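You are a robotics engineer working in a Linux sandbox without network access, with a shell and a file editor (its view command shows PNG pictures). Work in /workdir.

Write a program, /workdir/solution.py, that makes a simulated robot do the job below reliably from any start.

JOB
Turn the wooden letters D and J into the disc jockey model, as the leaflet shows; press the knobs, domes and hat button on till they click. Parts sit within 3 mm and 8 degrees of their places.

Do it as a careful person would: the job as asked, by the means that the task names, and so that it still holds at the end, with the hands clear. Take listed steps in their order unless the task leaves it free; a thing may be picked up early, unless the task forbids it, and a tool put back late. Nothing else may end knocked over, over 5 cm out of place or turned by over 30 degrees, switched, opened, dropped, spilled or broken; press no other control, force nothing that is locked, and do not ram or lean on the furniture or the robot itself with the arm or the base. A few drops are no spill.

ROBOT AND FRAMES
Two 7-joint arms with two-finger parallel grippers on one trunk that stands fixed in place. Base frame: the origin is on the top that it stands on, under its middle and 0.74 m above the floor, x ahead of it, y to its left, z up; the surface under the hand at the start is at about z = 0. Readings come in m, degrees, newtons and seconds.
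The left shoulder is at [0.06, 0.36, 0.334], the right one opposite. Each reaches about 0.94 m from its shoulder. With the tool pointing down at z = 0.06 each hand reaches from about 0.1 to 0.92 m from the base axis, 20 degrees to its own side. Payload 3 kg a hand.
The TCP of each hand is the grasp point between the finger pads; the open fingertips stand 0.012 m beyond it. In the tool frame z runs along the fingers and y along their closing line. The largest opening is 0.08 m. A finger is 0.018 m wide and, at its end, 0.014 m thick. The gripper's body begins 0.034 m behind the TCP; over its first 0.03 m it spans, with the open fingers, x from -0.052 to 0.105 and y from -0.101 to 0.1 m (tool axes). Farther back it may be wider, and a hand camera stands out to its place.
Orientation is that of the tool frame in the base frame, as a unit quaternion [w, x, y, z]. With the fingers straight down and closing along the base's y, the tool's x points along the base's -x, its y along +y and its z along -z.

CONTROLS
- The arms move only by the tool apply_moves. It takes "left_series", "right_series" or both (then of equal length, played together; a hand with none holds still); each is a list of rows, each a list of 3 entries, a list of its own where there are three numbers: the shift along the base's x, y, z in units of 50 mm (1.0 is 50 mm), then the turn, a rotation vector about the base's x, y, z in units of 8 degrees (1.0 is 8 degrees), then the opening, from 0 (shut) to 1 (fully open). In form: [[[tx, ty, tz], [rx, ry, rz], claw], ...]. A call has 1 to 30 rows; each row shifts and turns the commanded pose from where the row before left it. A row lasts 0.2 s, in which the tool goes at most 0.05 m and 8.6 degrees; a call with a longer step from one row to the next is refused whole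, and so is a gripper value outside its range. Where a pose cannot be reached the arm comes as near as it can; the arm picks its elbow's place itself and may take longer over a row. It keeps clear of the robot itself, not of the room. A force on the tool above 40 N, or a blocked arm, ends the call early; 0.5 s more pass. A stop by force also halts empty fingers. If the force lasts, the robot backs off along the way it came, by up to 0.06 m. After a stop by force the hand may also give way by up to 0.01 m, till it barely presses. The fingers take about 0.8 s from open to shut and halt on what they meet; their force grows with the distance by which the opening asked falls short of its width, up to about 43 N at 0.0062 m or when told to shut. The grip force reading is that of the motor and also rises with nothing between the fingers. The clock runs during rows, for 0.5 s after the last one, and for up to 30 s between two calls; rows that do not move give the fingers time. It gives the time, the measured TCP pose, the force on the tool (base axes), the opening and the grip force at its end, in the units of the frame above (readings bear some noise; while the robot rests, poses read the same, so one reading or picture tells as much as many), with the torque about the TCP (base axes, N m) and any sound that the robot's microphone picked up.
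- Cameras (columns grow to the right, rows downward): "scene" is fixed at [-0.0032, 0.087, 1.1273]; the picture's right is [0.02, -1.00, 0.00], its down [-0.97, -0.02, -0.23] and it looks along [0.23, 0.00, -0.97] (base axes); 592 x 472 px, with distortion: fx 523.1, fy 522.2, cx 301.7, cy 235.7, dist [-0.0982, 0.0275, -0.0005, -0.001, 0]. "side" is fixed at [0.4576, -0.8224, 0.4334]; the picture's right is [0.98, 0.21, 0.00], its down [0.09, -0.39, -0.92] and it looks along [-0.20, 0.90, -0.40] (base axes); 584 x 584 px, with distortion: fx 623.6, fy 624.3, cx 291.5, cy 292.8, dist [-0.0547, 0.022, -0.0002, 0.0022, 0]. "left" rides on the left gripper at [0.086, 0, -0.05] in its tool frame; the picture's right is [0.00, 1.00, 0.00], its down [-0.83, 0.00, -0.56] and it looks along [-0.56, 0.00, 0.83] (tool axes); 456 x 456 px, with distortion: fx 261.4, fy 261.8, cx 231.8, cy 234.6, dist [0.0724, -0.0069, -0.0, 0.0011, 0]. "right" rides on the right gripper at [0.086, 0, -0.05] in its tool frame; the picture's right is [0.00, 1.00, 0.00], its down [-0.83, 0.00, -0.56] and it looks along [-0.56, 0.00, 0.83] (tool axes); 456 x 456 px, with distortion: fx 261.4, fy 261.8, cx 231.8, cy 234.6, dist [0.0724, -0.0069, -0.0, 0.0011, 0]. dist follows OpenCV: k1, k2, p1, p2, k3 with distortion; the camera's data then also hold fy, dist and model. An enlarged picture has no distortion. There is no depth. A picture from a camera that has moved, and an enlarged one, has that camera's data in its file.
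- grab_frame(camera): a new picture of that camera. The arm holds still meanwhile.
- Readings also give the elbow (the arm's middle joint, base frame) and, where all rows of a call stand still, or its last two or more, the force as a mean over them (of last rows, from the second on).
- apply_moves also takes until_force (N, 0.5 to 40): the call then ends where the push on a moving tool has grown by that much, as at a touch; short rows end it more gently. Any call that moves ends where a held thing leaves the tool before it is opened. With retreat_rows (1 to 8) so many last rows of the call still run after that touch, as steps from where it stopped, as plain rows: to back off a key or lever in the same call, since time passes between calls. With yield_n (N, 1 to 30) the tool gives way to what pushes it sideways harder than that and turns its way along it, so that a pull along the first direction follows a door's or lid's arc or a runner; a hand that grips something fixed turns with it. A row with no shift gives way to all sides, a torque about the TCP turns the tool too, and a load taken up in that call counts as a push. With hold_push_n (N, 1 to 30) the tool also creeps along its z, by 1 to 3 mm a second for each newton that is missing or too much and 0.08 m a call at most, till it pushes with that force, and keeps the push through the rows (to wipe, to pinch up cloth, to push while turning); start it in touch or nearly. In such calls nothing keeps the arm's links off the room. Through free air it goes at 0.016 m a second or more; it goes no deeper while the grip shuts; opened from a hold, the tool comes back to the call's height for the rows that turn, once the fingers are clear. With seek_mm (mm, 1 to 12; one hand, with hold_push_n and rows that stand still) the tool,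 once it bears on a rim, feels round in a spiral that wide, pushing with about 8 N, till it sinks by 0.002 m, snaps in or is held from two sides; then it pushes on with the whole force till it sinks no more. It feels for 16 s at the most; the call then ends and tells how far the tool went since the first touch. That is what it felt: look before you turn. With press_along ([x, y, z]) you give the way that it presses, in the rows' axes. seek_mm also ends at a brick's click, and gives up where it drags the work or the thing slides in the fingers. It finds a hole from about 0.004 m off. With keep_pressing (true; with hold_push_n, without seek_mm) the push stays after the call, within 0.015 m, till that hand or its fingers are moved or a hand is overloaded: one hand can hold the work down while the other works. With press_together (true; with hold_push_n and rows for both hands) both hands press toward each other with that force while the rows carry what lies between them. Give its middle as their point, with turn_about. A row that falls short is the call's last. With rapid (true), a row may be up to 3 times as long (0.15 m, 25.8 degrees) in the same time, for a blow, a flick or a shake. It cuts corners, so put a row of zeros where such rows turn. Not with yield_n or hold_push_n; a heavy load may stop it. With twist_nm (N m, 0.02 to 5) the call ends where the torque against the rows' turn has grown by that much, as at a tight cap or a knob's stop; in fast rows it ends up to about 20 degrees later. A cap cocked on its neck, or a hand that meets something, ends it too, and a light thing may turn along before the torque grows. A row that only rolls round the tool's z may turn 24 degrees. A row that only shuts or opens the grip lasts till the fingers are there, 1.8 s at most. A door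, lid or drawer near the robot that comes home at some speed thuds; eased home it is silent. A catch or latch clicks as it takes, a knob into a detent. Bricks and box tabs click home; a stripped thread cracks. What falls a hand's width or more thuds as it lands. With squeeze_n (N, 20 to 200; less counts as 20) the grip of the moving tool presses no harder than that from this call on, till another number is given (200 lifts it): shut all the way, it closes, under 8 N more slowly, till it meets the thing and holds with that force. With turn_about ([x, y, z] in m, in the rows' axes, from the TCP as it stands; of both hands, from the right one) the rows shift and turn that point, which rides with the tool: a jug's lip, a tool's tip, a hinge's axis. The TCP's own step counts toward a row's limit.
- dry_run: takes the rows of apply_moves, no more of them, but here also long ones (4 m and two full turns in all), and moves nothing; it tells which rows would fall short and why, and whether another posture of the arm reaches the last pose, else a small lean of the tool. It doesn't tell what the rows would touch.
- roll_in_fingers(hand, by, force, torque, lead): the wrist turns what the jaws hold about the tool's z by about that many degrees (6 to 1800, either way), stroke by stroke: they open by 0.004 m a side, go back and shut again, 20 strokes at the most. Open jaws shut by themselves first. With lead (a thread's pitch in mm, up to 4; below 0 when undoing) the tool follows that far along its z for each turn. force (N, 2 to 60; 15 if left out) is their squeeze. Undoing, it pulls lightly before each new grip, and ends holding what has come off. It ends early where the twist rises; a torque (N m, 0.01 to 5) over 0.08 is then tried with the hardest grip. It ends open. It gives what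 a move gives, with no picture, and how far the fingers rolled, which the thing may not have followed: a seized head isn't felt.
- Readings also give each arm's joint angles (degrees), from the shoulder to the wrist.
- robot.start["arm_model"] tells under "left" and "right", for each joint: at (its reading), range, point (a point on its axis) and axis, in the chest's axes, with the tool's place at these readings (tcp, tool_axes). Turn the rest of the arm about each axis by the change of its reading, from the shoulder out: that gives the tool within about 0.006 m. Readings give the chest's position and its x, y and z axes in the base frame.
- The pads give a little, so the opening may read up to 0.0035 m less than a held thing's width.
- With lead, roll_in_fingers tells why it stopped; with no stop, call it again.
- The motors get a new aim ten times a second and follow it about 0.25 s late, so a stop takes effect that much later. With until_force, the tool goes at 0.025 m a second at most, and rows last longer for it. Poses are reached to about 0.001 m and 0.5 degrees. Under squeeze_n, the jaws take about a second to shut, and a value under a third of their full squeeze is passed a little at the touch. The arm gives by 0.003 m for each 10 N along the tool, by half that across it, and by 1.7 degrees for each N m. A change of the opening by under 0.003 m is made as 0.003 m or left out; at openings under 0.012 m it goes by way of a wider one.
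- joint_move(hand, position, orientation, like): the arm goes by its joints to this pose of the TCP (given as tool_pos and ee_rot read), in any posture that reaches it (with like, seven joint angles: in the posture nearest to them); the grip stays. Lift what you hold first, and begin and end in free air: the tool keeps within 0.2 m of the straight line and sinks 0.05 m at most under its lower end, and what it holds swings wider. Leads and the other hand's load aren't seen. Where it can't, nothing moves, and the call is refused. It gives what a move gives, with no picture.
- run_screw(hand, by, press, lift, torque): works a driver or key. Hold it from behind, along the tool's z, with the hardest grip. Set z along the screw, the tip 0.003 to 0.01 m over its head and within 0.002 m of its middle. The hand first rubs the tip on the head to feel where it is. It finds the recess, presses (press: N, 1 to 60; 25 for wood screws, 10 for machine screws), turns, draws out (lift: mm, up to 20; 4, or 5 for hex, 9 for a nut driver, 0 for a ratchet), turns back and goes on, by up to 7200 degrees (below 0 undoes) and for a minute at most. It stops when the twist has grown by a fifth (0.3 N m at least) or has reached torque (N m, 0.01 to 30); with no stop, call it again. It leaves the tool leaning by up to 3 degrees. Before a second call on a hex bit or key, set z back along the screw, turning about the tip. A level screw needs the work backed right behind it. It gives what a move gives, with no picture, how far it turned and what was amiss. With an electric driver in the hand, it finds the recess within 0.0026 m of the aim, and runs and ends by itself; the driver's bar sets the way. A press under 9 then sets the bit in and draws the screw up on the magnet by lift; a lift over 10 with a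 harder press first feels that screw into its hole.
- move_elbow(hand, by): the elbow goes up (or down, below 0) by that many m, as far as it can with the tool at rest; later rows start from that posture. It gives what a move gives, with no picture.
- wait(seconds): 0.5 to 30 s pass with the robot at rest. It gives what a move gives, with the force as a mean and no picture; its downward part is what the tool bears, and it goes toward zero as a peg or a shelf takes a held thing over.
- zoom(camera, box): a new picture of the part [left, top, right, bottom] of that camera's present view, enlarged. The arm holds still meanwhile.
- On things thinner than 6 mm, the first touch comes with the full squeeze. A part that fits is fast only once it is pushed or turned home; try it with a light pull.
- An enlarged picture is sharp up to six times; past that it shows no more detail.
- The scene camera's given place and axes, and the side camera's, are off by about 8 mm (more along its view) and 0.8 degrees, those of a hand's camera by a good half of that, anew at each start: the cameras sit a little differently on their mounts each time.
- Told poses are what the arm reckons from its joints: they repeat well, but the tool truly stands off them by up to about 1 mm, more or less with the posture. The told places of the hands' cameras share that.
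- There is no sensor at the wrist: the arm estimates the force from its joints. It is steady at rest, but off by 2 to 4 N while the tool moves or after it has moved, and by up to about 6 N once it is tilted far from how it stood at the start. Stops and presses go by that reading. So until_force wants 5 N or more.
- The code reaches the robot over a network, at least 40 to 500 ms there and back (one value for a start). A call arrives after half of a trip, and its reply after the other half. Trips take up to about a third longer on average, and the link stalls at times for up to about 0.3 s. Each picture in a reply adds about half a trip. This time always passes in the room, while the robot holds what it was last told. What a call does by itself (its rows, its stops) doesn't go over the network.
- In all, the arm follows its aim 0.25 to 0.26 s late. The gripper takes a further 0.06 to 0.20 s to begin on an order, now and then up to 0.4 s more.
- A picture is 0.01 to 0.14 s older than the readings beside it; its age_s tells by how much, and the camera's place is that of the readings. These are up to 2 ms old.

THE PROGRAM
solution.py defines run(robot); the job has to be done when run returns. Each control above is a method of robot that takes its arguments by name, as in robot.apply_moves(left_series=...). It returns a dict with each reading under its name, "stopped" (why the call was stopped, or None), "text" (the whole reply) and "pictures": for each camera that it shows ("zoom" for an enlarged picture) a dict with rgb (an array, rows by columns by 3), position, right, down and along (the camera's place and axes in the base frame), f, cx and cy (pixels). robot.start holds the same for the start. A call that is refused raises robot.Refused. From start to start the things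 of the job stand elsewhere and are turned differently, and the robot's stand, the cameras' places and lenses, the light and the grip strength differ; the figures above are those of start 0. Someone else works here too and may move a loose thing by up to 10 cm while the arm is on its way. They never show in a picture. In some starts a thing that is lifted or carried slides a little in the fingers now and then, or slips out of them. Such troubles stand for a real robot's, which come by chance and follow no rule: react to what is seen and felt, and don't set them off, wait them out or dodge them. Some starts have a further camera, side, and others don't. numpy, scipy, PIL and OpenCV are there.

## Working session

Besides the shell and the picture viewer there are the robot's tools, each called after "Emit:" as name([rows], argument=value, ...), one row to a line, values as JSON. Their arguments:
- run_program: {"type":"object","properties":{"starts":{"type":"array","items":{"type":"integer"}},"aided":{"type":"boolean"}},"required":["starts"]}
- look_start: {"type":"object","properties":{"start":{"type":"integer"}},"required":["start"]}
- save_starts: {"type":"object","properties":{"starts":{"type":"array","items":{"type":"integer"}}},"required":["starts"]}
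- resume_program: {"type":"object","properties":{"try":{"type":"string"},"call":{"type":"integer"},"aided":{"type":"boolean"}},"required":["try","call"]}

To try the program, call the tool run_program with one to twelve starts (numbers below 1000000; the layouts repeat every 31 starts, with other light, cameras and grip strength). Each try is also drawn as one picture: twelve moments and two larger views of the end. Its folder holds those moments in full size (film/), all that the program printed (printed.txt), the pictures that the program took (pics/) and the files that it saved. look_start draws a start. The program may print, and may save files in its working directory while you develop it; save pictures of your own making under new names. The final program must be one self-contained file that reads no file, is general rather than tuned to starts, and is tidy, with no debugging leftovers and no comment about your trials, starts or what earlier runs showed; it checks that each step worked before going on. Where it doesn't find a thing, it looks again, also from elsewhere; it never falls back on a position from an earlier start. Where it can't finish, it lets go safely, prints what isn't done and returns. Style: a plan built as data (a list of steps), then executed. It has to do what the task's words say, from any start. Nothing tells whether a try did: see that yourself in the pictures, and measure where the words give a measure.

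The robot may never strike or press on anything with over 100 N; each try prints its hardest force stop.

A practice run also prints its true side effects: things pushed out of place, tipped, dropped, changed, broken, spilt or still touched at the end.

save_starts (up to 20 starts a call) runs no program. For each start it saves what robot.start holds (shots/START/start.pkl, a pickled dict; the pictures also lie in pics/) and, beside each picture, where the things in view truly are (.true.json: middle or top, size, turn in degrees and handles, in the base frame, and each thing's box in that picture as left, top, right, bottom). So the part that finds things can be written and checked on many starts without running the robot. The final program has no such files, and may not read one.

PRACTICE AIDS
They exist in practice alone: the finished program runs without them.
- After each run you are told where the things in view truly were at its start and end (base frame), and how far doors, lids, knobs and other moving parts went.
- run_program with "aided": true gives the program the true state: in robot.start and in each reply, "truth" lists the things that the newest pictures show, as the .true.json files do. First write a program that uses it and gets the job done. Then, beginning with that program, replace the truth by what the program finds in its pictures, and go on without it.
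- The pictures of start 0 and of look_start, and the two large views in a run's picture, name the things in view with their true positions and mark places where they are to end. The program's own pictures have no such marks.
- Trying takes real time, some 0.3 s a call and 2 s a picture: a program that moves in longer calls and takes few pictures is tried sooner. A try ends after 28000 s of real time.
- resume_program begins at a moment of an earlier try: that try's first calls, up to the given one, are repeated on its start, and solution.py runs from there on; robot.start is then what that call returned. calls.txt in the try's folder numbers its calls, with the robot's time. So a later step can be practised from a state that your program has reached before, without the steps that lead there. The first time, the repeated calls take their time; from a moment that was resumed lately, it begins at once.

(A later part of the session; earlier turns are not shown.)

```bash
cd /workdir; ls; wc -l src/*.py; ls runs | tail -30
```

```text
dev
pics
runs
shots
solution.py
src
start0
tmp
   124 src/10_geometry.py
    51 src/15_colours.py
   168 src/20_shapes.py
   201 src/25_kit.py
   125 src/30_arm.py
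   180 src/35_space.py
   212 src/40_edges.py
    90 src/45_fit.py
    90 src/55_room.py
    85 src/57_hull.py
   179 src/58_search.py
   322 src/60_hand.py
   253 src/65_reach.py
   428 src/70_cell.py
    42 src/75_plan.py
   300 src/78_moves.py
   255 src/80_work.py
   131 src/90_run.py
  3236 total
037_start56
037_start58
037_start60
037_start61
037_start66
037_start76
038_start204
038_start205
038_start208
038_start213
038_start217
038_start218
038_start220
038_start224
038_start225
038_start229
038_start230
038_start231
039_start250
039_start253
039_start254
039_start257
039_start258
039_start259
039_start264
039_start265
039_start267
039_start268
039_start274
039_start276
```

```bash
cd /workdir; cat src/30_arm.py src/35_space.py
```

```text
# ----------------------------------------------------------------------------
# Kinematics and the robot's own shape
# ----------------------------------------------------------------------------

UPPER_ARM, FOREARM, ELBOW_OFFSET, WRIST_OFFSET, TOOL_LENGTH = 0.316, 0.384, 0.0825, 0.088, 0.207
LINKS = [frame(turn(0, twist * DEG), turn(0, twist * DEG) @ [a, 0, d]) for a, d, twist in (
    (0, 0, 0), (0, 0, -90), (0, UPPER_ARM, 90), (ELBOW_OFFSET, 0, 90),
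    (-ELBOW_OFFSET, FOREARM, -90), (0, 0, 90), (WRIST_OFFSET, 0, 90))]
TOOL = frame(turn(2, np.pi), [0, 0, TOOL_LENGTH])
CAMERA_MOUNT = frame(turn(1, -34.23 * DEG) @ turn(2, 90 * DEG), [0.0863, 0, -0.0507])

# Balls (link, x, y, z, radius) that cover an arm; link 0 is its foot and link 8 the tool.
BALLS = np.array([
    (0, 0, 0, -0.29, 0.078), (0, -0.075, 0, -0.29, 0.08), (0, 0, 0, -0.21, 0.064),
    (1, 0, 0, -0.16, 0.06), (1, 0, -0.02, -0.1, 0.062), (1, 0, -0.04, -0.04, 0.062), (1, 0, -0.075, 0, 0.06),
    (2, 0, 0, 0.025, 0.06), (2, 0, 0, 0.075, 0.06), (2, 0, -0.06, 0.035, 0.06), (2, 0, -0.115, 0.01, 0.06),
    (2, 0, -0.17, 0, 0.06), (3, 0, 0, -0.1, 0.06), (3, 0.03, 0.015, -0.05, 0.06), (3, 0.08, 0.02, 0, 0.056),
    (3, 0.08, 0.062, 0, 0.056), (4, 0, 0, 0.02, 0.056), (4, 0, 0, 0.062, 0.056), (4, -0.05, 0.045, 0.02, 0.06),
    (4, -0.082, 0.095, 0, 0.06), (5, 0, 0, -0.225, 0.06), (5, 0, 0.03, -0.185, 0.052), (5, 0, 0.07, -0.14, 0.037),
    (5, 0, 0.085, -0.1, 0.035), (5, 0, 0.09, -0.055, 0.038), (5, 0, 0.08, 0, 0.053), (5, 0, 0.035, 0, 0.053),
    (6, 0, 0, 0.005, 0.053), (6, 0.045, 0.01, 0, 0.05), (6, 0.088, 0.04, 0, 0.05), (6, 0.088, -0.01, 0, 0.05),
    (8, 0, 0, -0.13, 0.05), (8, 0.058, 0, -0.122, 0.032), (8, 0, -0.058, -0.122, 0.032)]
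    + [(8, 0, y, -0.08, 0.035) for y in (-0.075, -0.038, 0, 0.038, 0.075)]
    + [(8, 0, y, -0.052, 0.026) for y in (-0.084, -0.056, -0.028, 0, 0.028, 0.056, 0.084)]
    + [(8, 0.093, 0, -0.06, 0.022), (8, 0.05, 0, -0.078, 0.018), (8, -0.038, 0, -0.063, 0.027)])
BALL_LINK, BALL_RADIUS = BALLS[:, 0].astype(int), BALLS[:, 4]
ON_HAND = (BALL_LINK == 8) & (BALLS[:, 3] > -0.1)
ON_WRIST = np.isin(BALL_LINK, (5, 6)) & (norm(BALLS[:, 1:4]) < 0.04)
ON_SHOULDER = (BALL_LINK < 2) | ((BALL_LINK == 2) & (norm(BALLS[:, 1:4]) < 0.1))
# Balls round a foot, from the point under the shoulder with y inward, that the controller keeps both arms well off.
KEEP_OUT = np.array([(0.005, 0.005, 0.03, 0.082), (0.005, 0.005, 0.075, 0.0795), (0.005, 0.005, 0.12, 0.077)])
SELF_PAIRS = (((BALL_LINK[:, None] <= 2) & (BALL_LINK >= 5)) | ((BALL_LINK[:, None] <= 4) & (BALL_LINK == 8))
              | ((BALL_LINK[:, None] == 5) & (BALLS[:, None, 3] < -0.09) & ON_HAND))


class Chain:
    """One seven-joint arm: poses from joint angles, and joint angles from poses."""

    def __init__(self, side, start):
        model = start['arm_model'][side]
        mirror = -1 if side == 'left' else 1
        self.signs = np.array([mirror, 1, mirror, -1, mirror, -1, mirror]) * DEG
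        self.zero = np.array([0, 0, 0, 0, 0, np.pi, 0])
        ends = np.array([self.from_reading(end) for end in np.transpose(model['range'])])
        self.low, self.high = ends.min(0), ends.max(0)
        self.shoulder = np.array(start['chest position']) + model['point'][0]
        self.keep_out = KEEP_OUT * [1, mirror, 1, 1] + [*self.shoulder[:2], 0, 0]
        self.rest = np.array([0, -0.3, 0, -2.0, 0, 1.7, 0])

    def from_reading(self, degrees):
        return np.asarray(degrees) * self.signs + self.zero

    def to_reading(self, q):
        return ((q - self.zero) / self.signs).tolist()

    def links(self, q):
        """Frames of the foot, the seven links and the tool, stacked on the third axis from the end."""
        q = np.asarray(q)
        out = [np.broadcast_to(frame(pos=self.shoulder), q.shape[:-1] + (4, 4))]
        for i, link in enumerate(LINKS):
            out.append(out[-1] @ link @ frame(turn(2, q[..., i])))
        return np.stack(out + [out[-1] @ TOOL], -3)

    def tool(self, q):
        return self.links(q)[..., 8, :, :]

    @staticmethod
    def balls(links):
        own = links[..., BALL_LINK, :3, :]
        return np.einsum('...ij,...j->...i', own[..., :3], BALLS[:, 1:4]) + own[..., 3]

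    def margin(self, q):
        return np.minimum(q - self.low, self.high - q).min(-1)

    def awkwardness(self, q):
        """Small for a posture with the elbow up and every joint well inside its range."""
        room = np.minimum(q - self.low, self.high - q)
        weights = np.array([0.04, 0.05, 0.3, 0.02, 0.15, 0.03, 0.02])
        stretched, wrist_straight = np.maximum(q[..., 3] + 0.9, 0), np.maximum(q[..., 5] - 2.9, 0)
        return ((q - self.rest) ** 2 @ weights + 6 * np.sum(np.maximum(0.3 - room, 0) ** 2, -1)
                + 6 * stretched ** 2 + 2.5 * wrist_straight)

    def solve(self, poses, samples=48):
        """All postures for each pose, with the last joint sampled: (poses, postures, 7) and their validity."""
        q7 = np.linspace(self.low[6], self.high[6], samples + 2)[1:-1]
        flange = (poses @ inverse(TOOL))[:, None]
        rot6 = flange[..., :3, :3] @ turn(2, -q7) @ LINKS[6][:3, :3].T
        to_shoulder = self.shoulder - flange[..., :3, 3] + WRIST_OFFSET * rot6[..., 0]
        vx, vy, vz = np.einsum('...ji,...j->i...', rot6, to_shoulder)
        a, upper, fore = ELBOW_OFFSET, UPPER_ARM, FOREARM
        along, across = upper * fore - a * a, a * (upper + fore)
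        bend = (norm(to_shoulder) ** 2 - 2 * a * a - upper ** 2 - fore ** 2) / (2 * np.hypot(along, across))
        q4 = -np.arctan2(across, along) - np.arccos(np.clip(bend, -1, 1))
        ux = a - a * np.cos(q4) - upper * np.sin(q4)
        swing = (a * np.sin(q4) - upper * np.cos(q4) - fore) / np.maximum(np.hypot(vx, vy), 1e-9)
        found = []
        for branch in (1, -1):
            q6 = (np.arctan2(vx, vy) + branch * np.arccos(np.clip(swing, -1, 1)) + 1) % (2 * np.pi) - 1
            q5 = np.arctan2(vz * np.sign(ux), (np.cos(q6) * vx - np.sin(q6) * vy) * np.sign(ux))
            rot3 = rot6
            for link, angle in ((5, q6), (4, q5), (3, q4)):
                rot3 = rot3 @ turn(2, -angle) @ LINKS[link][:3, :3].T
            for flip in (1, -1):
                found.append(np.stack([
                    np.arctan2(flip * rot3[..., 1, 2], flip * rot3[..., 0, 2]),
                    flip * np.arccos(np.clip(rot3[..., 2, 2], -1, 1)),
                    np.arctan2(flip * rot3[..., 2, 1], -flip * rot3[..., 2, 0]),
                    q4, q5, q6, np.broadcast_to(q7, q4.shape)], -1))
        q = np.concatenate(found, 1)
        return q, np.tile((np.abs(bend) < 1) & (np.abs(swing) < 1), 4) & (self.margin(q) > 1.5 * DEG)

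    def follow(self, q, pose):
        """The postures reached from q by the least joint motion to nearby poses, and whether they get there."""
        q = np.array(q)
        for _ in range(6):
            links = self.links(q)
            tool, axes = links[:, 8], links[:, 1:8, :3, 2]
            jacobian = np.concatenate([np.cross(axes, tool[:, None, :3, 3] - links[:, 1:8, :3, 3]), axes * 0.3], -1)
            miss = np.concatenate([pose[..., :3, 3] - tool[:, :3, 3],
                                   0.3 * vector_of(pose[..., :3, :3] @ np.swapaxes(tool[:, :3, :3], 1, 2))], -1)
            square = np.swapaxes(jacobian, 1, 2) @ jacobian + 1e-5 * np.eye(6)
            q += np.clip((jacobian @ np.linalg.solve(square, miss[..., None]))[..., 0], -0.4, 0.4)
        return q, (norm(miss) < 1 * MM) & (self.margin(q) > 1 * DEG)


# ----------------------------------------------------------------------------
# Free space and routes through it
# ----------------------------------------------------------------------------

MAX_OPENING = 0.08
TRAVEL_HEIGHT = 0.095  # above any loose part, wherever it may have been put
WRIST_RIM = 0.014      # by which the wrist's housing stands out of its balls
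# Boxes (low, high) in the tool frame; those of a finger count y from its pad outward.
HAND_BOXES = np.array([
    [(-0.02, -0.102, -0.055), (0.02, 0.102, -0.0335)], [(-0.032, -0.104, -0.105), (0.032, 0.104, -0.055)],
    [(0.074, -0.014, -0.08), (0.113, 0.014, -0.046)], [(0.03, -0.007, -0.095), (0.08, 0.007, -0.055)],
    [(-0.053, -0.018, -0.086), (-0.02, 0.018, -0.0435)]])
FINGER_BOXES = np.array([
    [(-0.009, 0, -0.006), (0.009, 0.0145, 0.012)], [(-0.0098, 0, -0.02), (0.0098, 0.0215, -0.006)],
    [(-0.0105, 0, -0.034), (0.0105, 0.0265, -0.02)]])
CORNERS = np.array(list(itertools.product((0, 1), repeat=3)))


def box_corners(boxes):
    return (boxes[:, :1] + CORNERS * (boxes[:, 1:] - boxes[:, :1])).reshape(-1, 3)


HAND_BLOCKS = Kind(painted('white', *(box_corners(box[None]) / MM for box in HAND_BOXES)))


def finger_balls(opening):
    return np.array([(0, s * (opening / 2 + y), z, r) for s in (1, -1)
                     for y, z, r in ((0.007, 0.003, 0.013), (0.013, -0.02, 0.016))])


def load_balls(load):
    cloud = load.cloud
    cells = cloud[np.unique(np.round(cloud / 0.016), axis=0, return_index=True)[1]]
    return np.c_[cells, np.full(len(cells), 0.012)]


def finger_bodies(pose, opening):
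    return [Body(FINGER, pose @ frame(turn(2, angle)) @ frame(pos=opening / 2 * Y)) for angle in (0, np.pi)]


def hand_distances(points, pose, opening):
    """The least distance from points to the fingers, and to the rest of the hand, exact up to a centimetre."""
    x, y, z = pose[:3, :3].T.astype(np.float32) @ points.T - (pose[:3, 3] @ pose[:3, :3]).astype(np.float32)[:, None]
    y = np.abs(y)
    by_finger = (np.abs(x) < 0.02) & (z < 0.022) & (z > -0.044) & (y < opening / 2 + 0.036)
    by_hand = (z < -0.023) & (z > -0.115) & (x > -0.063) & (x < 0.123) & (y < 0.114)
    return [box_distance(np.c_[x[near], y[near] - inset, z[near]][:, None], boxes[:, 0], boxes[:, 1]).min(initial=0.01)
            for near, inset, boxes in ((by_finger, opening / 2, FINGER_BOXES), (by_hand, 0, HAND_BOXES))]


class Space:
    """What one arm has to keep clear of: bodies, loose points, the table, two walls and the other arm's balls."""

    def __init__(self, bodies, points, corner, other_balls):
        self.bodies, self.corner, self.other_balls = bodies, corner[:2], other_balls
        self.points = np.vstack([points] + [body.cloud for body in bodies]).astype(np.float32)

    @cached_property
    def tree(self):
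        return cKDTree(self.points)

    def bounds_gap(self, points):
        return np.minimum(points[..., 2], (self.corner - points[..., :2]).min(-1))

    def arm_gaps(self, chain, q, extra=None):
        """Gaps of the arm to the room and to the robot; extra balls on the tool bring the hand into the first."""
        links = chain.links(q)
        centres, riders = chain.balls(links), finger_balls(0.04) if extra is None else extra
        balls = np.concatenate([centres, carry(links[:, 8], riders[:, :3])], 1)
        radii = np.r_[BALL_RADIUS, riders[:, 3]]
        i, j = np.nonzero(np.c_[SELF_PAIRS, np.repeat(BALL_LINK[:, None] <= 4, len(riders), 1)])
        own = (norm(balls[:, i] - balls[:, j]) - BALL_RADIUS[i] - radii[j]).min(-1)
        moving = np.r_[~ON_SHOULDER, np.ones(len(riders), bool)]
        other = self.other_balls
        square = ((balls[:, moving] ** 2).sum(-1)[..., None] + (other[:, :3] ** 2).sum(-1)
                  - 2 * balls[:, moving] @ other[:, :3].T)
        own = np.minimum(own, (np.sqrt(np.maximum(square, 0)) - other[:, 3] - radii[moving, None]).min((1, 2)))
        if extra is None:
            moving &= np.r_[~ON_HAND, np.zeros(len(riders), bool)]
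        near = np.minimum(self.tree.query(balls[:, moving], distance_upper_bound=0.11)[0], self.bounds_gap(balls[:, moving]))
        radii[:len(BALLS)] += WRIST_RIM * ON_WRIST
        return (near - radii[moving]).min(-1), own

    def clear_above(self, pose, extra):
        """The pose raised until the hand, with extra balls on it, is in free air."""
        balls, lifts = np.vstack([BALLS[BALL_LINK == 8, 1:], extra]), np.arange(0, 0.2, 0.01)
        centres = carry(pose, balls[:, :3]) + lifts[:, None, None] * UP
        gaps = np.minimum(self.tree.query(centres, distance_upper_bound=0.08)[0], centres[..., 2] - TRAVEL_HEIGHT + 0.015)
        return shifted(pose, lifts[np.argmax(np.minimum((gaps - balls[:, 3]).min(1), 0.015))] * UP)

    def hand_gaps(self, pose, opening):
        """The gaps of the fingers and of the hand's body to the surroundings, exact up to a centimetre."""
        tips = box_corners(FINGER_BOXES) + Y * opening / 2
        tips, hand = carry(pose, np.vstack([tips, tips * [1, -1, 1]])), carry(pose, box_corners(HAND_BOXES))
        gaps = np.minimum([self.bounds_gap(tips).min(), self.bounds_gap(hand).min()],
                          hand_distances(self.points, pose, opening))
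        for body in self.bodies:
            if body.shape.radius > 0.06:
                gaps[0] = min(gaps[0], body.shape.depth(carry(inverse(body.pose), tips)).min())
        return gaps


def travel_of(a, b):
    """Roughly how far, in metres, the arm's far end sweeps between two postures."""
    return np.abs(a - b) @ [0.6, 0.6, 0.45, 0.45, 0.25, 0.25, 0.12]


def find_route(chain, space, start, goal, extra, rng):
    """Postures to pass from start to goal over the table, straight in the joints from each to the next, or None."""
    def lowest(q):
        hand = np.vstack([BALLS[ON_HAND, 1:], extra])
        return (carry(chain.tool(q), hand[:, :3])[..., 2] - hand[:, 3]).min(-1)

    ends = np.array([start, goal])
    end_poses = chain.tool(ends)
    end_gaps, end_own = space.arm_gaps(chain, ends, extra)
    end_gaps, least_own = np.minimum(end_gaps, 0.022) - 0.003, min(0.03, end_own.min() - 0.004)
    least_height = min(TRAVEL_HEIGHT, lowest(ends).min()) - 0.01
    near_corner = np.minimum([0.1, space.corner[1] - TABLE[1] + 0.15], end_poses[:, :2, 3].min(0) - 0.04)

    def free_share(a, b):
        q = np.linspace(a, b, int(travel_of(a, b) / 0.03) + 3)
        poses = chain.tool(q)
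        distances, angles = gap(poses[:, None], end_poses)
        need = np.minimum(0.032, (end_gaps + 0.15 * distances + 0.02 * angles).min(1))
        room, own = space.arm_gaps(chain, q, extra)
        strays = (lowest(q) < least_height) | np.any(poses[:, :2, 3] < near_corner, 1)
        blocked = np.nonzero((room < need) | (own < least_own) | strays)[0]
        return 1.0 if not len(blocked) else max(0, blocked[0] - 1) / len(q)

    def free(a, b):
        return free_share(a, b) == 1

    def raised():
        for height in (0.05, 0.1, 0.17, 0.25):
            lifted, fine = chain.follow(ends, shifted(chain.tool(ends), height * UP))
            middle = ends.mean(0, keepdims=True)
            middle, middle_fine = chain.follow(middle, shifted(chain.tool(middle), height * UP))
            for vias, usable in ((middle, middle_fine[0]), (lifted[:1], fine[0]), (lifted[1:], fine[1]),
                                 (lifted, fine.all())):
                path = [start, *vias, goal]
                if usable and all(free(a, b) for a, b in zip(path, path[1:])):
                    return path

    def grown():
        trees = [[[start]], [[goal]]]
        for attempt in range(400):
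            aim = ends[0] + rng.random() * (ends[1] - ends[0]) if attempt % 3 else chain.rest
            aim = np.clip(aim + rng.normal(0, 0.3 + attempt / 300, 7), chain.low + 0.05, chain.high - 0.05)
            tips = {}
            for side in (attempt % 2, 1 - attempt % 2):
                branch = min(trees[side], key=lambda b: travel_of(b[-1], aim))
                share = free_share(branch[-1], aim)
                if share == 0:
                    break
                aim = branch[-1] + share * (aim - branch[-1])
                tips[side] = branch + [aim]
                trees[side].append(tips[side])
                if len(tips) == 2 and share == 1:
                    return tips[0] + tips[1][-2::-1]

    path = [start, goal] if free(start, goal) else raised() or grown()
    if path is None:
        return None
    short, i = [start], 0
    while i < len(path) - 1:
        i = next((j for j in range(len(path) - 1, i + 1, -1) if free(path[i], path[j])), i + 1)
        short.append(path[i])
    return [q for a, b in zip(short, short[1:]) for q in gentle_legs(chain, a, b)]


def gentle_legs(chain, a, b):
    """Splits a joint move until the tool neither swings wide of the straight line nor dips."""
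    places = chain.tool(np.linspace(a, b, 11))[:, :3, 3]
    if (norm(places - np.linspace(places[0], places[-1], 11)).max() < 0.12
            and places[:, 2].min() > min(places[0, 2], places[-1, 2]) - 0.03):
        return [b]
    return gentle_legs(chain, a, (a + b) / 2) + gentle_legs(chain, (a + b) / 2, b)
```

```bash
cd /workdir; cat src/55_room.py src/60_hand.py
```

```text
# ----------------------------------------------------------------------------
# The room
# ----------------------------------------------------------------------------

TABLE = np.array([0.8, 1.4])
TRUNK = Kind(painted('black', lathe([(50, 0), (50, 80)]), block((-100, 75), (-30, 30), (80, 108)),
                     *limb([(0, 0, 100), (-200, 0, 900)], 24)))
FOOT = Kind(painted('white', lathe([(74, 0), (74, 15), (60, 130)]),
                    np.vstack([block((-155, -10), (-98, 98), (0, 18)), slab(90, 130, (0, 18))])))
LEAFLET = Kind(painted('white', block((0, 200), (-210, 210), (0, 4)), prism([(0, 4), (5, 4), (165, 259), (161, 262)], 420),
                       prism([(130, 200), (180, 4), (190, 4), (136, 208)], 330)))
LEAFLET_FROM_CORNER = np.array([-0.211, -0.7, 0])
BOARD = Kind(painted('wood', slab(270, 240, (0, 6))))
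HOLDERS = np.array([  # the pegs on the right board: x, y, width, depth, top
    (92, -42, 16, 16, 72), (92, -42, 8, 8, 80), (92, 79, 8, 14, 16), (-25, 89, 7, 7, 16), (-62, -96, 7, 7, 16)])
PEG_BOARD = Kind(BOARD.pieces + painted('wood', *(slab(width, depth, (6, top)) + (x, y, 0)
                                                  for x, y, width, depth, top in HOLDERS)))
CLOTH_PEAK, CLOTH_SLOPES = np.array([0.025, -0.02, 0.068]), np.array([0.45, 0.25, 0])
MAP_STEP = 0.003


def heaped(points):
    """Of the points that look like the cloth from above, those that lie under the slopes of its heap."""
    return points[points[:, 2] < CLOTH_PEAK[2] - norm((points - points.mean(0) - CLOTH_PEAK) * CLOTH_SLOPES)]


def warmth(rgb):
    return np.log((rgb[..., 0] + 8) / (rgb[..., 2] + 8))


def find_corner(views, guess=(0.72, 0.75), reach=(0.22, 0.35)):
    """The table's far left corner, from where its warm wood gives way to the pale walls and the leaflet."""
    pairs = []
    for step in (0.012, 0.025):
        pairs += [((-step, y, 0), (step, y, 0)) for y in np.arange(-1.38, 0, 0.03) if abs(y + 0.7) > 0.3]
        pairs += [((x, -step, 0), (x, step, 0)) for x in np.arange(-0.7, 0, 0.03)]
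        slope = np.array([0.16, 0, 0.26])
        pairs += [LEAFLET_FROM_CORNER + y * Y + [-step * X, step / 2 * unit(slope)] for y in np.arange(-0.2, 0.21, 0.02)]
        pairs += [LEAFLET_FROM_CORNER + share * slope + np.outer([0.21 + step, 0.21 - step / 2], side * Y)
                  for share in np.arange(0.03, 0.5, 0.05) for side in (1, -1)]
    pairs = np.array(pairs)
    corners = np.array(list(itertools.product(*(np.arange(a - b, a + b, 0.006) for a, b in zip(guess, reach)), [0])))
    score = np.zeros(len(corners))
    for view in views:
        for chunk in np.array_split(np.arange(len(corners)), len(corners) // 300 + 1):
            pixels, depth = view.project(corners[chunk, None, None] + pairs)
            warm = warmth(view.sample(pixels, 1.5))
            seen = (view.holds(pixels) & (depth > 0.1)).all(-1)
            score[chunk] += (seen * np.clip(warm[..., 0] - warm[..., 1] - 0.03, -0.15, 0.15)).sum(-1)
    return corners[score.argmax()]


def warmth_slopes(views, origin, size):
    """How the wood's warmth changes along x and y on a level map, averaged over the views."""
    to_world = np.array([[0, MAP_STEP, origin[0]], [MAP_STEP, 0, origin[1]], [0, 0, origin[2]], [0, 0, 1]])
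    total, count = np.zeros((2, size, size), np.float32), np.full((size, size), 0.3, np.float32)
    for view in views:
        warm, wood = (cv2.warpPerspective(np.float32(layer), view.matrix @ to_world, (size, size),
                                          flags=cv2.INTER_LINEAR | cv2.WARP_INVERSE_MAP)
                      for layer in (cv2.GaussianBlur(warmth(view.rgb), (0, 0), 1.5), view.labels == WOOD))
        seen = cv2.erode(wood, np.ones((4, 4))) > 0.5
        total += np.clip(np.gradient(warm), -0.04, 0.04) * seen
        count += seen
    return cv2.GaussianBlur(np.dstack(total / count), (0, 0), 0.8)


def find_slab(views, kind, middle, reach, yaws, others, apart):
    """The best place near a middle, and so far apart from other bodies, for a wooden slab darker than the table."""
    half = kind.shape.corners[:8].max(0)
    size = int(2 * (reach + 0.16) / MAP_STEP)
    origin = np.r_[middle[:2] - size * MAP_STEP / 2, half[2]]
    slopes = warmth_slopes(views, origin, size)
    points = origin + MAP_STEP * np.dstack([*np.indices((size, size)), np.zeros((size, size))])
    sides = np.round(half[:2] / MAP_STEP).astype(int)
    free = (norm(points[..., :2] - middle[:2]) < reach) & (np.abs(points[..., 0] - middle[0]) < 0.25)
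    for body in others:
        free &= norm((points - body.centre)[..., :2]) > apart
    layers, best = np.float32(np.dstack([slopes, free])), (-1, None)
    for yaw in yaws:
        warp = cv2.getRotationMatrix2D((size / 2, size / 2), -yaw, 1)
        turned, rot, score = cv2.warpAffine(layers, warp, free.shape), turn(2, yaw * DEG), 0
        for axis in (0, 1):
            rise = ndimage.uniform_filter1d(turned[..., :2] @ np.float32(rot[:2, axis]), 2 * sides[1 - axis], 1 - axis)
            score += sum(np.sqrt(np.maximum(side * np.roll(rise, side * sides[axis], axis), 0)) for side in (1, -1))
        spot = np.unravel_index(np.argmax(score * (turned[..., 2] == 1)), score.shape)
        if score[spot] > best[0]:
            place = middle * [1, 1, 0] + rot[:, :2] @ (np.array(spot) - size / 2) * MAP_STEP
            best = (score[spot], frame(rot, place))
    return Body(kind, best[1])

# ----------------------------------------------------------------------------
# A hand with its arm and its camera
# ----------------------------------------------------------------------------

ROW_TIME, ROW_SHIFT, ROW_TURN, MAX_ROWS = 0.2, 0.05, 8 * DEG, 30
TOOL_DOWN = np.diag([-1.0, 1.0, -1.0])
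GUARD_FORCE = 10
PAD_GIVE = 0.0042


class Setback(Exception):
    """Something didn't go as planned; the step may be tried again."""


class NoWay(Setback):
    """A setback that casts no doubt on where things are."""


class Hand:
    def __init__(self, cell, side):
        start = cell.robot.start
        self.cell, self.side = cell, side
        self.chain = Chain(side, start)
        self.camera = Camera()
        self.optics = start['pictures'][side]
        self.asked_opening = start[f'{side}_gripper_width']
        self.load = None     # the part between the fingers as last seen, with its pose in the tool frame
        self.gripped = None  # the same as it was gripped, or as it came to rest after a slide
        self.load_width, self.load_in_doubt = 0.0, False
        self.misfits = 0     # how often the load was brought to its peg
        self.refused = 0     # how many joint moves in a row the controller has turned down
        self.parked = self.calibrated = False
        self.lane = None     # the lane that was entered last
        self.trail = []      # the poses by which the hand gets back into free air, the last one first
        self.shunned = []    # tool poses at which something went wrong
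        self.offsets = []    # of the camera's told place from the tool's, in the base frame
        height = (self.optics['position'] - carry(self.told_pose, CAMERA_MOUNT[:3, 3]))[2]
        self.inset = height / self.optics['along'][2] if abs(height) > 0.7 * MM else 0  # the same, along its view
        self.drift = np.eye(4)  # from the tool's pose as read to its pose as the last picture gives it

    def reading(self, name):
        return np.array(self.cell.reply[f'{self.side}_{name}'], float)

    @property
    def other(self):
        return next(hand for hand in self.cell.hands if hand is not self)

    @property
    def q(self):
        return self.chain.from_reading(self.reading('joint angles'))

    @property
    def pose(self):
        return self.told_pose @ self.drift

    @property
    def told_pose(self):
        return frame(Rotation.from_quat(np.roll(self.reading('ee_rot'), -1)).as_matrix(), self.reading('tool_pos'))

    @property
    def opening(self):
        return float(self.reading('gripper_width'))

    def balls(self, q=None):
        return np.c_[self.chain.balls(self.chain.links(self.q if q is None else q)), BALL_RADIUS]

    def riding_balls(self):
        """Balls in the tool frame round the fingers and what they hold."""
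        return np.vstack([finger_balls(self.opening)] + ([load_balls(self.load)] if self.load else []))

    def fingers(self, pose):
        return finger_bodies(pose, self.opening)

    # -- seeing

    def snap(self, box):
        """An enlarged picture, placed in the same frame as the arm's own readings."""
        picture = dict(self.cell.call('zoom', camera=self.side, box=[float(b) for b in box])['pictures']['zoom'])
        picture['position'] = picture['position'] - self.inset * np.array(picture['along'])
        if len(self.offsets) < 24:
            self.offsets.append(picture['position'] - carry(self.told_pose, CAMERA_MOUNT[:3, 3]))
        picture['position'] = picture['position'] - np.mean(self.offsets, 0)
        view = View(picture, self.camera, balls=np.vstack([self.balls()[BALL_LINK < 5], self.other.balls()]))
        self.drift = inverse(self.told_pose) @ view.tool
        view.riders = self.fingers(view.tool) + self.other.fingers(self.other.pose) + [Body(HAND_BLOCKS, self.other.pose)]
        view.riders += [hand.load.moved(hand.pose) for hand in (self.other, self) if hand.load]
        return view

    def zoom_on(self, points, margin):
        """A picture of points with a margin round them."""
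        local = carry(inverse(self.pose @ CAMERA_MOUNT @ self.camera.correction), points)
        flat = local[:, :2] / np.maximum(local[:, 2:], 0.02)
        flat *= 1 + self.optics['dist'][0] * np.minimum(np.sum(flat ** 2, 1, keepdims=True), 2)
        size = min(self.optics['rgb'].shape[:2])
        pixels = np.clip(flat * self.optics['f'] + [self.optics['cx'], self.optics['cy']], 0, size)
        half = np.ptp(pixels, axis=0).max() / 2 + margin * self.optics['f'] / max(np.median(local[:, 2]), 0.05)
        half = np.clip(half, size / 12, size / 2)
        middle = np.clip((pixels.min(0) + pixels.max(0)) / 2, half, size - half)
        return self.snap([*(middle - half), *(middle + half)])

    def tiles(self, count):
        step = min(self.optics['rgb'].shape[:2]) / count
        return [self.snap(np.array([i, j, i + 1, j + 1]) * step) for i in range(count) for j in range(count)]

    def calibrate(self):
        """Finds how the camera sits on the hand from the fingers, at two openings."""
        sightings = []
        for opening in (0.02, MAX_OPENING):
            self.grip(opening)
            for index, finger in enumerate(self.fingers(self.pose)):
                view = self.zoom_on(carry(finger.pose, [[0, 0.007, 0]]), 0.023)
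                sightings.append((view, self.fingers(view.tool)))
                view.riders = []
        fits = []
        for depth in (0, -9 * MM, 9 * MM):
            self.camera.correction = frame(pos=depth * Z)
            for reaches in ((9, 6, 4, 2.5), (3, 1.5, 0.8, 0.4, 0.4)):
                fit = fit_edges(sightings, prior=spread(0.05, 0.01), reaches=reaches, wobble=0.05, blur=0.25, learn=True)
                self.camera.correction = fit.lesson[0]
            fits.append(fit)
        fit = max(fits, key=lambda fit: fit.share)
        self.camera.correction, self.camera.covariance = fit.lesson[0], fit.lesson[1] * 2
        whites = []
        for view, fingers in sightings:
            pixels = np.argwhere(np.ones(view.size // 8)) * 8
            for finger in fingers:
                _, normals, colours = trace_body(finger, view.eye, view.rays(pixels))
                facing = (colours == WHITE) & (normals @ finger.pose[:3, :3].T @ view.tool[:3, 0] > 0.7)
                whites.append(view.raw[tuple(pixels[facing].T[::-1])] + 1.0)
        whites = np.vstack(whites)
        self.camera.gain = np.float32(np.median(whites.mean(1, keepdims=True) / whites, 0).clip(0.85, 1.18))
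        self.calibrated = True

    # -- moving

    def rows(self, shift, rotation, count):
        claw = float(np.clip(self.asked_opening / MAX_OPENING, 0, 1))
        return [[(shift / count / ROW_SHIFT).tolist(), (rotation / count / ROW_TURN).tolist(), claw]] * count

    def command(self, name, **arguments):
        """Moves the arm, and notices if its load has gone."""
        self.parked, self.cell.active = False, self
        reply = self.cell.call(name, **arguments)
        if reply['stopped'] and arguments.get('until_force') not in (5, 9, 18, 31): say('   stopped', self.side, reply['stopped'], self.pose[:3, 3].round(3), self.reading('contact_force'), self.q.round(2))  #D
        if self.load and self.opening < self.load_width - PAD_GIVE:
            self.load = None
            raise Setback(f'a part has slipped out of the {self.side} hand')
        return reply

    def play(self, rows, **options):
        return self.command('apply_moves', **{f'{self.side}_series': rows}, **options)

    def grip(self, opening):
        self.asked_opening = min(opening, MAX_OPENING)
        return self.play(self.rows(np.zeros(3), np.zeros(3), 1))

    def glide(self, goal, speed=0.15, **options):
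        """Moves the tool straight to a pose; gives the reason if the move was stopped."""
        shift, rotation = steps_between(self.pose, goal)
        count = max(1, int(np.ceil(max(norm(shift) / (speed * ROW_TIME), norm(rotation) / (0.8 * ROW_TURN)))))
        rows = self.rows(shift, rotation, count)
        for first in range(0, count, MAX_ROWS):
            stopped = self.play(rows[first:first + MAX_ROWS], **options)['stopped']
            if stopped:
                return stopped

    def creep(self, goal):
        """Moves slowly along a lane, where nothing should be in the way."""
        self.trail.append(self.pose)
        if self.glide(goal, 0.025, until_force=GUARD_FORCE) or gap(self.pose, goal)[0] > 3 * MM:
            raise Setback(f'the {self.side} hand met something')

    def back_out(self):
        """Follows the trail into free air, gently at first."""
        stops = 0
        while self.trail and stops < 4:
            goal = self.trail[-1]
            distance = gap(self.pose, goal)[0]
            if distance > 15 * MM and (stops or len(self.trail) > 1):
                self.glide(between(self.pose, goal, 6 * MM / distance), 0.015)
            if self.glide(goal, 0.06 / (1 + stops)):
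                stops += 1
            else:
                self.trail.pop()

    def can_follow(self, space, way):
        rows = [self.rows(*steps_between(a, b), 1)[0] for a, b in zip([self.pose] + way, way)]
        trial = self.cell.call('dry_run', **{f'{self.side}_series': rows})
        cost = follow_ways(self.chain, space, self.q[None], [way], 0.003)[1][0]
        if cost > 1 or 'every row is in reach' not in trial['text']: say('   dry', trial['text'], cost, self.q.round(2))  #D
        return np.isfinite(cost) and 'every row is in reach' in trial['text']

    def enter(self, lane):
        """Goes to the entry of a lane, in a posture from which the arm can follow it."""
        self.other.park(lane.part.centre)
        self.lane, self.cell.active = lane, self
        space, tried = self.cell.space(self), []
        for q in lane.postures:
            if len(tried) < 5 and all(travel_of(q, other) > 0.12 for other in tried):
                tried.append(q)
                inward = [*lane.ways[0][::-1], lane.pose, *lane.ways[1]]
                if self.travel(space, q) and self.can_follow(space, inward):
                    return
        self.cell.refusals += 1
        raise NoWay(f'the {self.side} arm finds no way there')

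    def postures(self, space, poses, costs, extra, samples=24):
        """Postures clear of everything that reach any of the poses, with the pose's index, the best first."""
        q, valid = self.chain.solve(poses, samples)
        valid &= self.chain.margin(q) > 6 * DEG
        which, q = np.nonzero(valid)[0], q[valid]
        order = np.argsort(np.asarray(costs)[which] + self.chain.awkwardness(q) + 0.3 * travel_of(q, self.q))[:3000]
        for batch in np.array_split(order, len(order) // 100 + 1):
            if len(batch):
                room, own = space.arm_gaps(self.chain, q[batch], extra)
                yield from ((q[i], which[i]) for i in batch[(room > 0.025) & (own > 0.04)])

    def swing_to(self, q):
        """Goes to a posture by the joints; tells whether the controller agreed."""
        pose = self.chain.tool(q)
        try:
            reply = self.command('joint_move', hand=self.side, position=pose[:3, 3].tolist(),
                                 orientation=np.roll(Rotation.from_matrix(pose[:3, :3]).as_quat(), 1).tolist(),
                                 like=self.chain.to_reading(q))
        except self.cell.robot.Refused:
            self.refused += 1
            return False
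        self.refused = 0
        if reply['stopped']:
            raise Setback(f'the {self.side} arm was stopped on its way: {reply["stopped"]}')
        return True

    def edge_to(self, space, q):
        """Goes most of the way to a posture by the joints and the rest by rows, which may pass nearer to the robot."""
        start = self.q
        for rest in (0.2, 0.45):
            near = q + (start - q) * min(1, rest / travel_of(start, q))
            if travel_of(start, near) < 0.01 or self.swing_to(near):
                way = list(self.chain.tool(np.linspace(near, q, 4)[1:]))
                return (travel_of(self.q, near) < 0.2 and self.can_follow(space, way)
                        and not any(self.glide(pose, 0.08) for pose in way))
        return False

    def work_loose(self, space):
        """Leaves a posture from which the controller turns everything down, for an easier one close by."""
        start, riders = self.q, self.riding_balls()
        motions = self.cell.rng.normal([0, 0, 0.05, 0, 0, 0], [0.05, 0.05, 0.03, 0.3, 0.3, 0.3], (100, 6))
        q, fine = self.chain.follow(np.tile(start, (100, 1)), nudged(self.pose, motions, self.pose[:3, 3]))
        room, own = space.arm_gaps(self.chain, q, riders)
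        usable = fine & (room > 0.03) & (travel_of(start, q) < 0.8)
        costs = self.chain.awkwardness(q) - 20 * np.minimum(own, 0.08)
        for goal in q[usable][np.argsort(costs[usable])[:8]]:
            if len(find_route(self.chain, space, start, goal, riders, self.cell.rng) or ()) == 1:
                way = list(self.chain.tool(np.linspace(start, goal, 5)[1:]))
                if self.swing_to(goal) or (self.can_follow(space, way) and not any(self.glide(pose, 0.08) for pose in way)):
                    break
        say('   worked loose', self.side, start.round(2), self.q.round(2))  #D
        self.refused = 0

    def travel(self, space, goal):
        """Goes to a posture through free air; tells whether it got there."""
        if self.refused > 4:
            self.work_loose(space)
        route = find_route(self.chain, space, self.q, goal, self.riding_balls(), self.cell.rng)
        return route is not None and all(
            (self.swing_to(q) or self.edge_to(space, q)) and travel_of(self.q, q) < 0.45 for q in route)

    def go_to_any(self, poses, costs):
        """Goes to the best of several tool poses; gives its index, or None."""
        space, tried = self.cell.space(self), []
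        for q, index in self.postures(space, poses, costs, self.riding_balls()):
            if all(travel_of(q, other) > 0.15 for other in tried):
                if self.travel(space, q):
                    return index
                tried.append(q)
                if len(tried) == 6:
                    break

    def rest_postures(self):
        """Folded high over the shoulder, outward ones first, then twisted ones; a load stays over the table."""
        outward = 1 if self.side == 'left' else -1
        return np.array([(outward * (heading - twist), lean, outward * twist, bend, 0, 92, roll)
                         for twist, lean, bend in ((0, -43, -129), (40, -25, -112), (75, -20, -105))
                         for heading in range(15 if self.load else 75, -16, -15) for roll in (0, 90, -90)]) * DEG

    def headroom(self, q, work):
        """How far, as far as it matters, a posture keeps from the air over a place where the other hand works."""
        column = np.r_[work[:2], 0] + np.outer((0.25, 0.32, 0.39), UP)
        gaps = norm(self.chain.balls(self.chain.links(q))[..., None, :] - column) - BALL_RADIUS[:, None]
        return np.minimum(gaps.min((-1, -2)), 0.12)

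    def rest_posture(self, work):
        cell = self.cell
        space = Space(cell.mounts + cell.furniture, cell.cloth, cell.corner - cell.doubt, np.array([[9.0, 0, 0, 0]]))
        q = self.rest_postures()
        room = np.minimum(space.arm_gaps(self.chain, q, self.riding_balls())[0], 0.035)
        return q[np.argmax(5 * room + self.headroom(q, work) - 0.003 * np.abs(q[:, 2]))]

    def park(self, work=X):
        """Takes the arm out of the way of the other, which is to work at a place."""
        goal = self.rest_posture(work)
        if not self.parked or self.headroom(self.q, work) < self.headroom(goal, work) - 0.02:
            if not any(self.travel(self.cell.space(self), goal) for _ in range(2)) and not self.parked:
                poses = shifted(self.chain.tool(goal), self.cell.rng.normal(0, 0.03, (20, 3)))
                if self.go_to_any(poses, np.zeros(len(poses))) is None:
                    raise NoWay(f'the {self.side} arm finds no way to its rest')
            self.parked = True


def camera_poses(point, directions, distances, leans):
    """Tool poses from which the camera sees a point from the given directions, so many degrees off the tool's z."""
    poses, origins = [], []
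    for index, direction in enumerate(directions):
        for lean in leans:
            upright_rot = rot_onto(turn(1, -lean * DEG) @ Z, -direction)
            rots = rot_of(np.outer(np.arange(12) * 30 * DEG, direction)) @ upright_rot
            for distance in distances:
                poses.append(frame(rots, point + distance * direction - rots @ CAMERA_MOUNT[:3, 3]))
                origins += [(index, distance)] * 12
    poses, origins = np.concatenate(poses), np.array(origins)
    return poses, origins[:, 0].astype(int), origins[:, 1]
```

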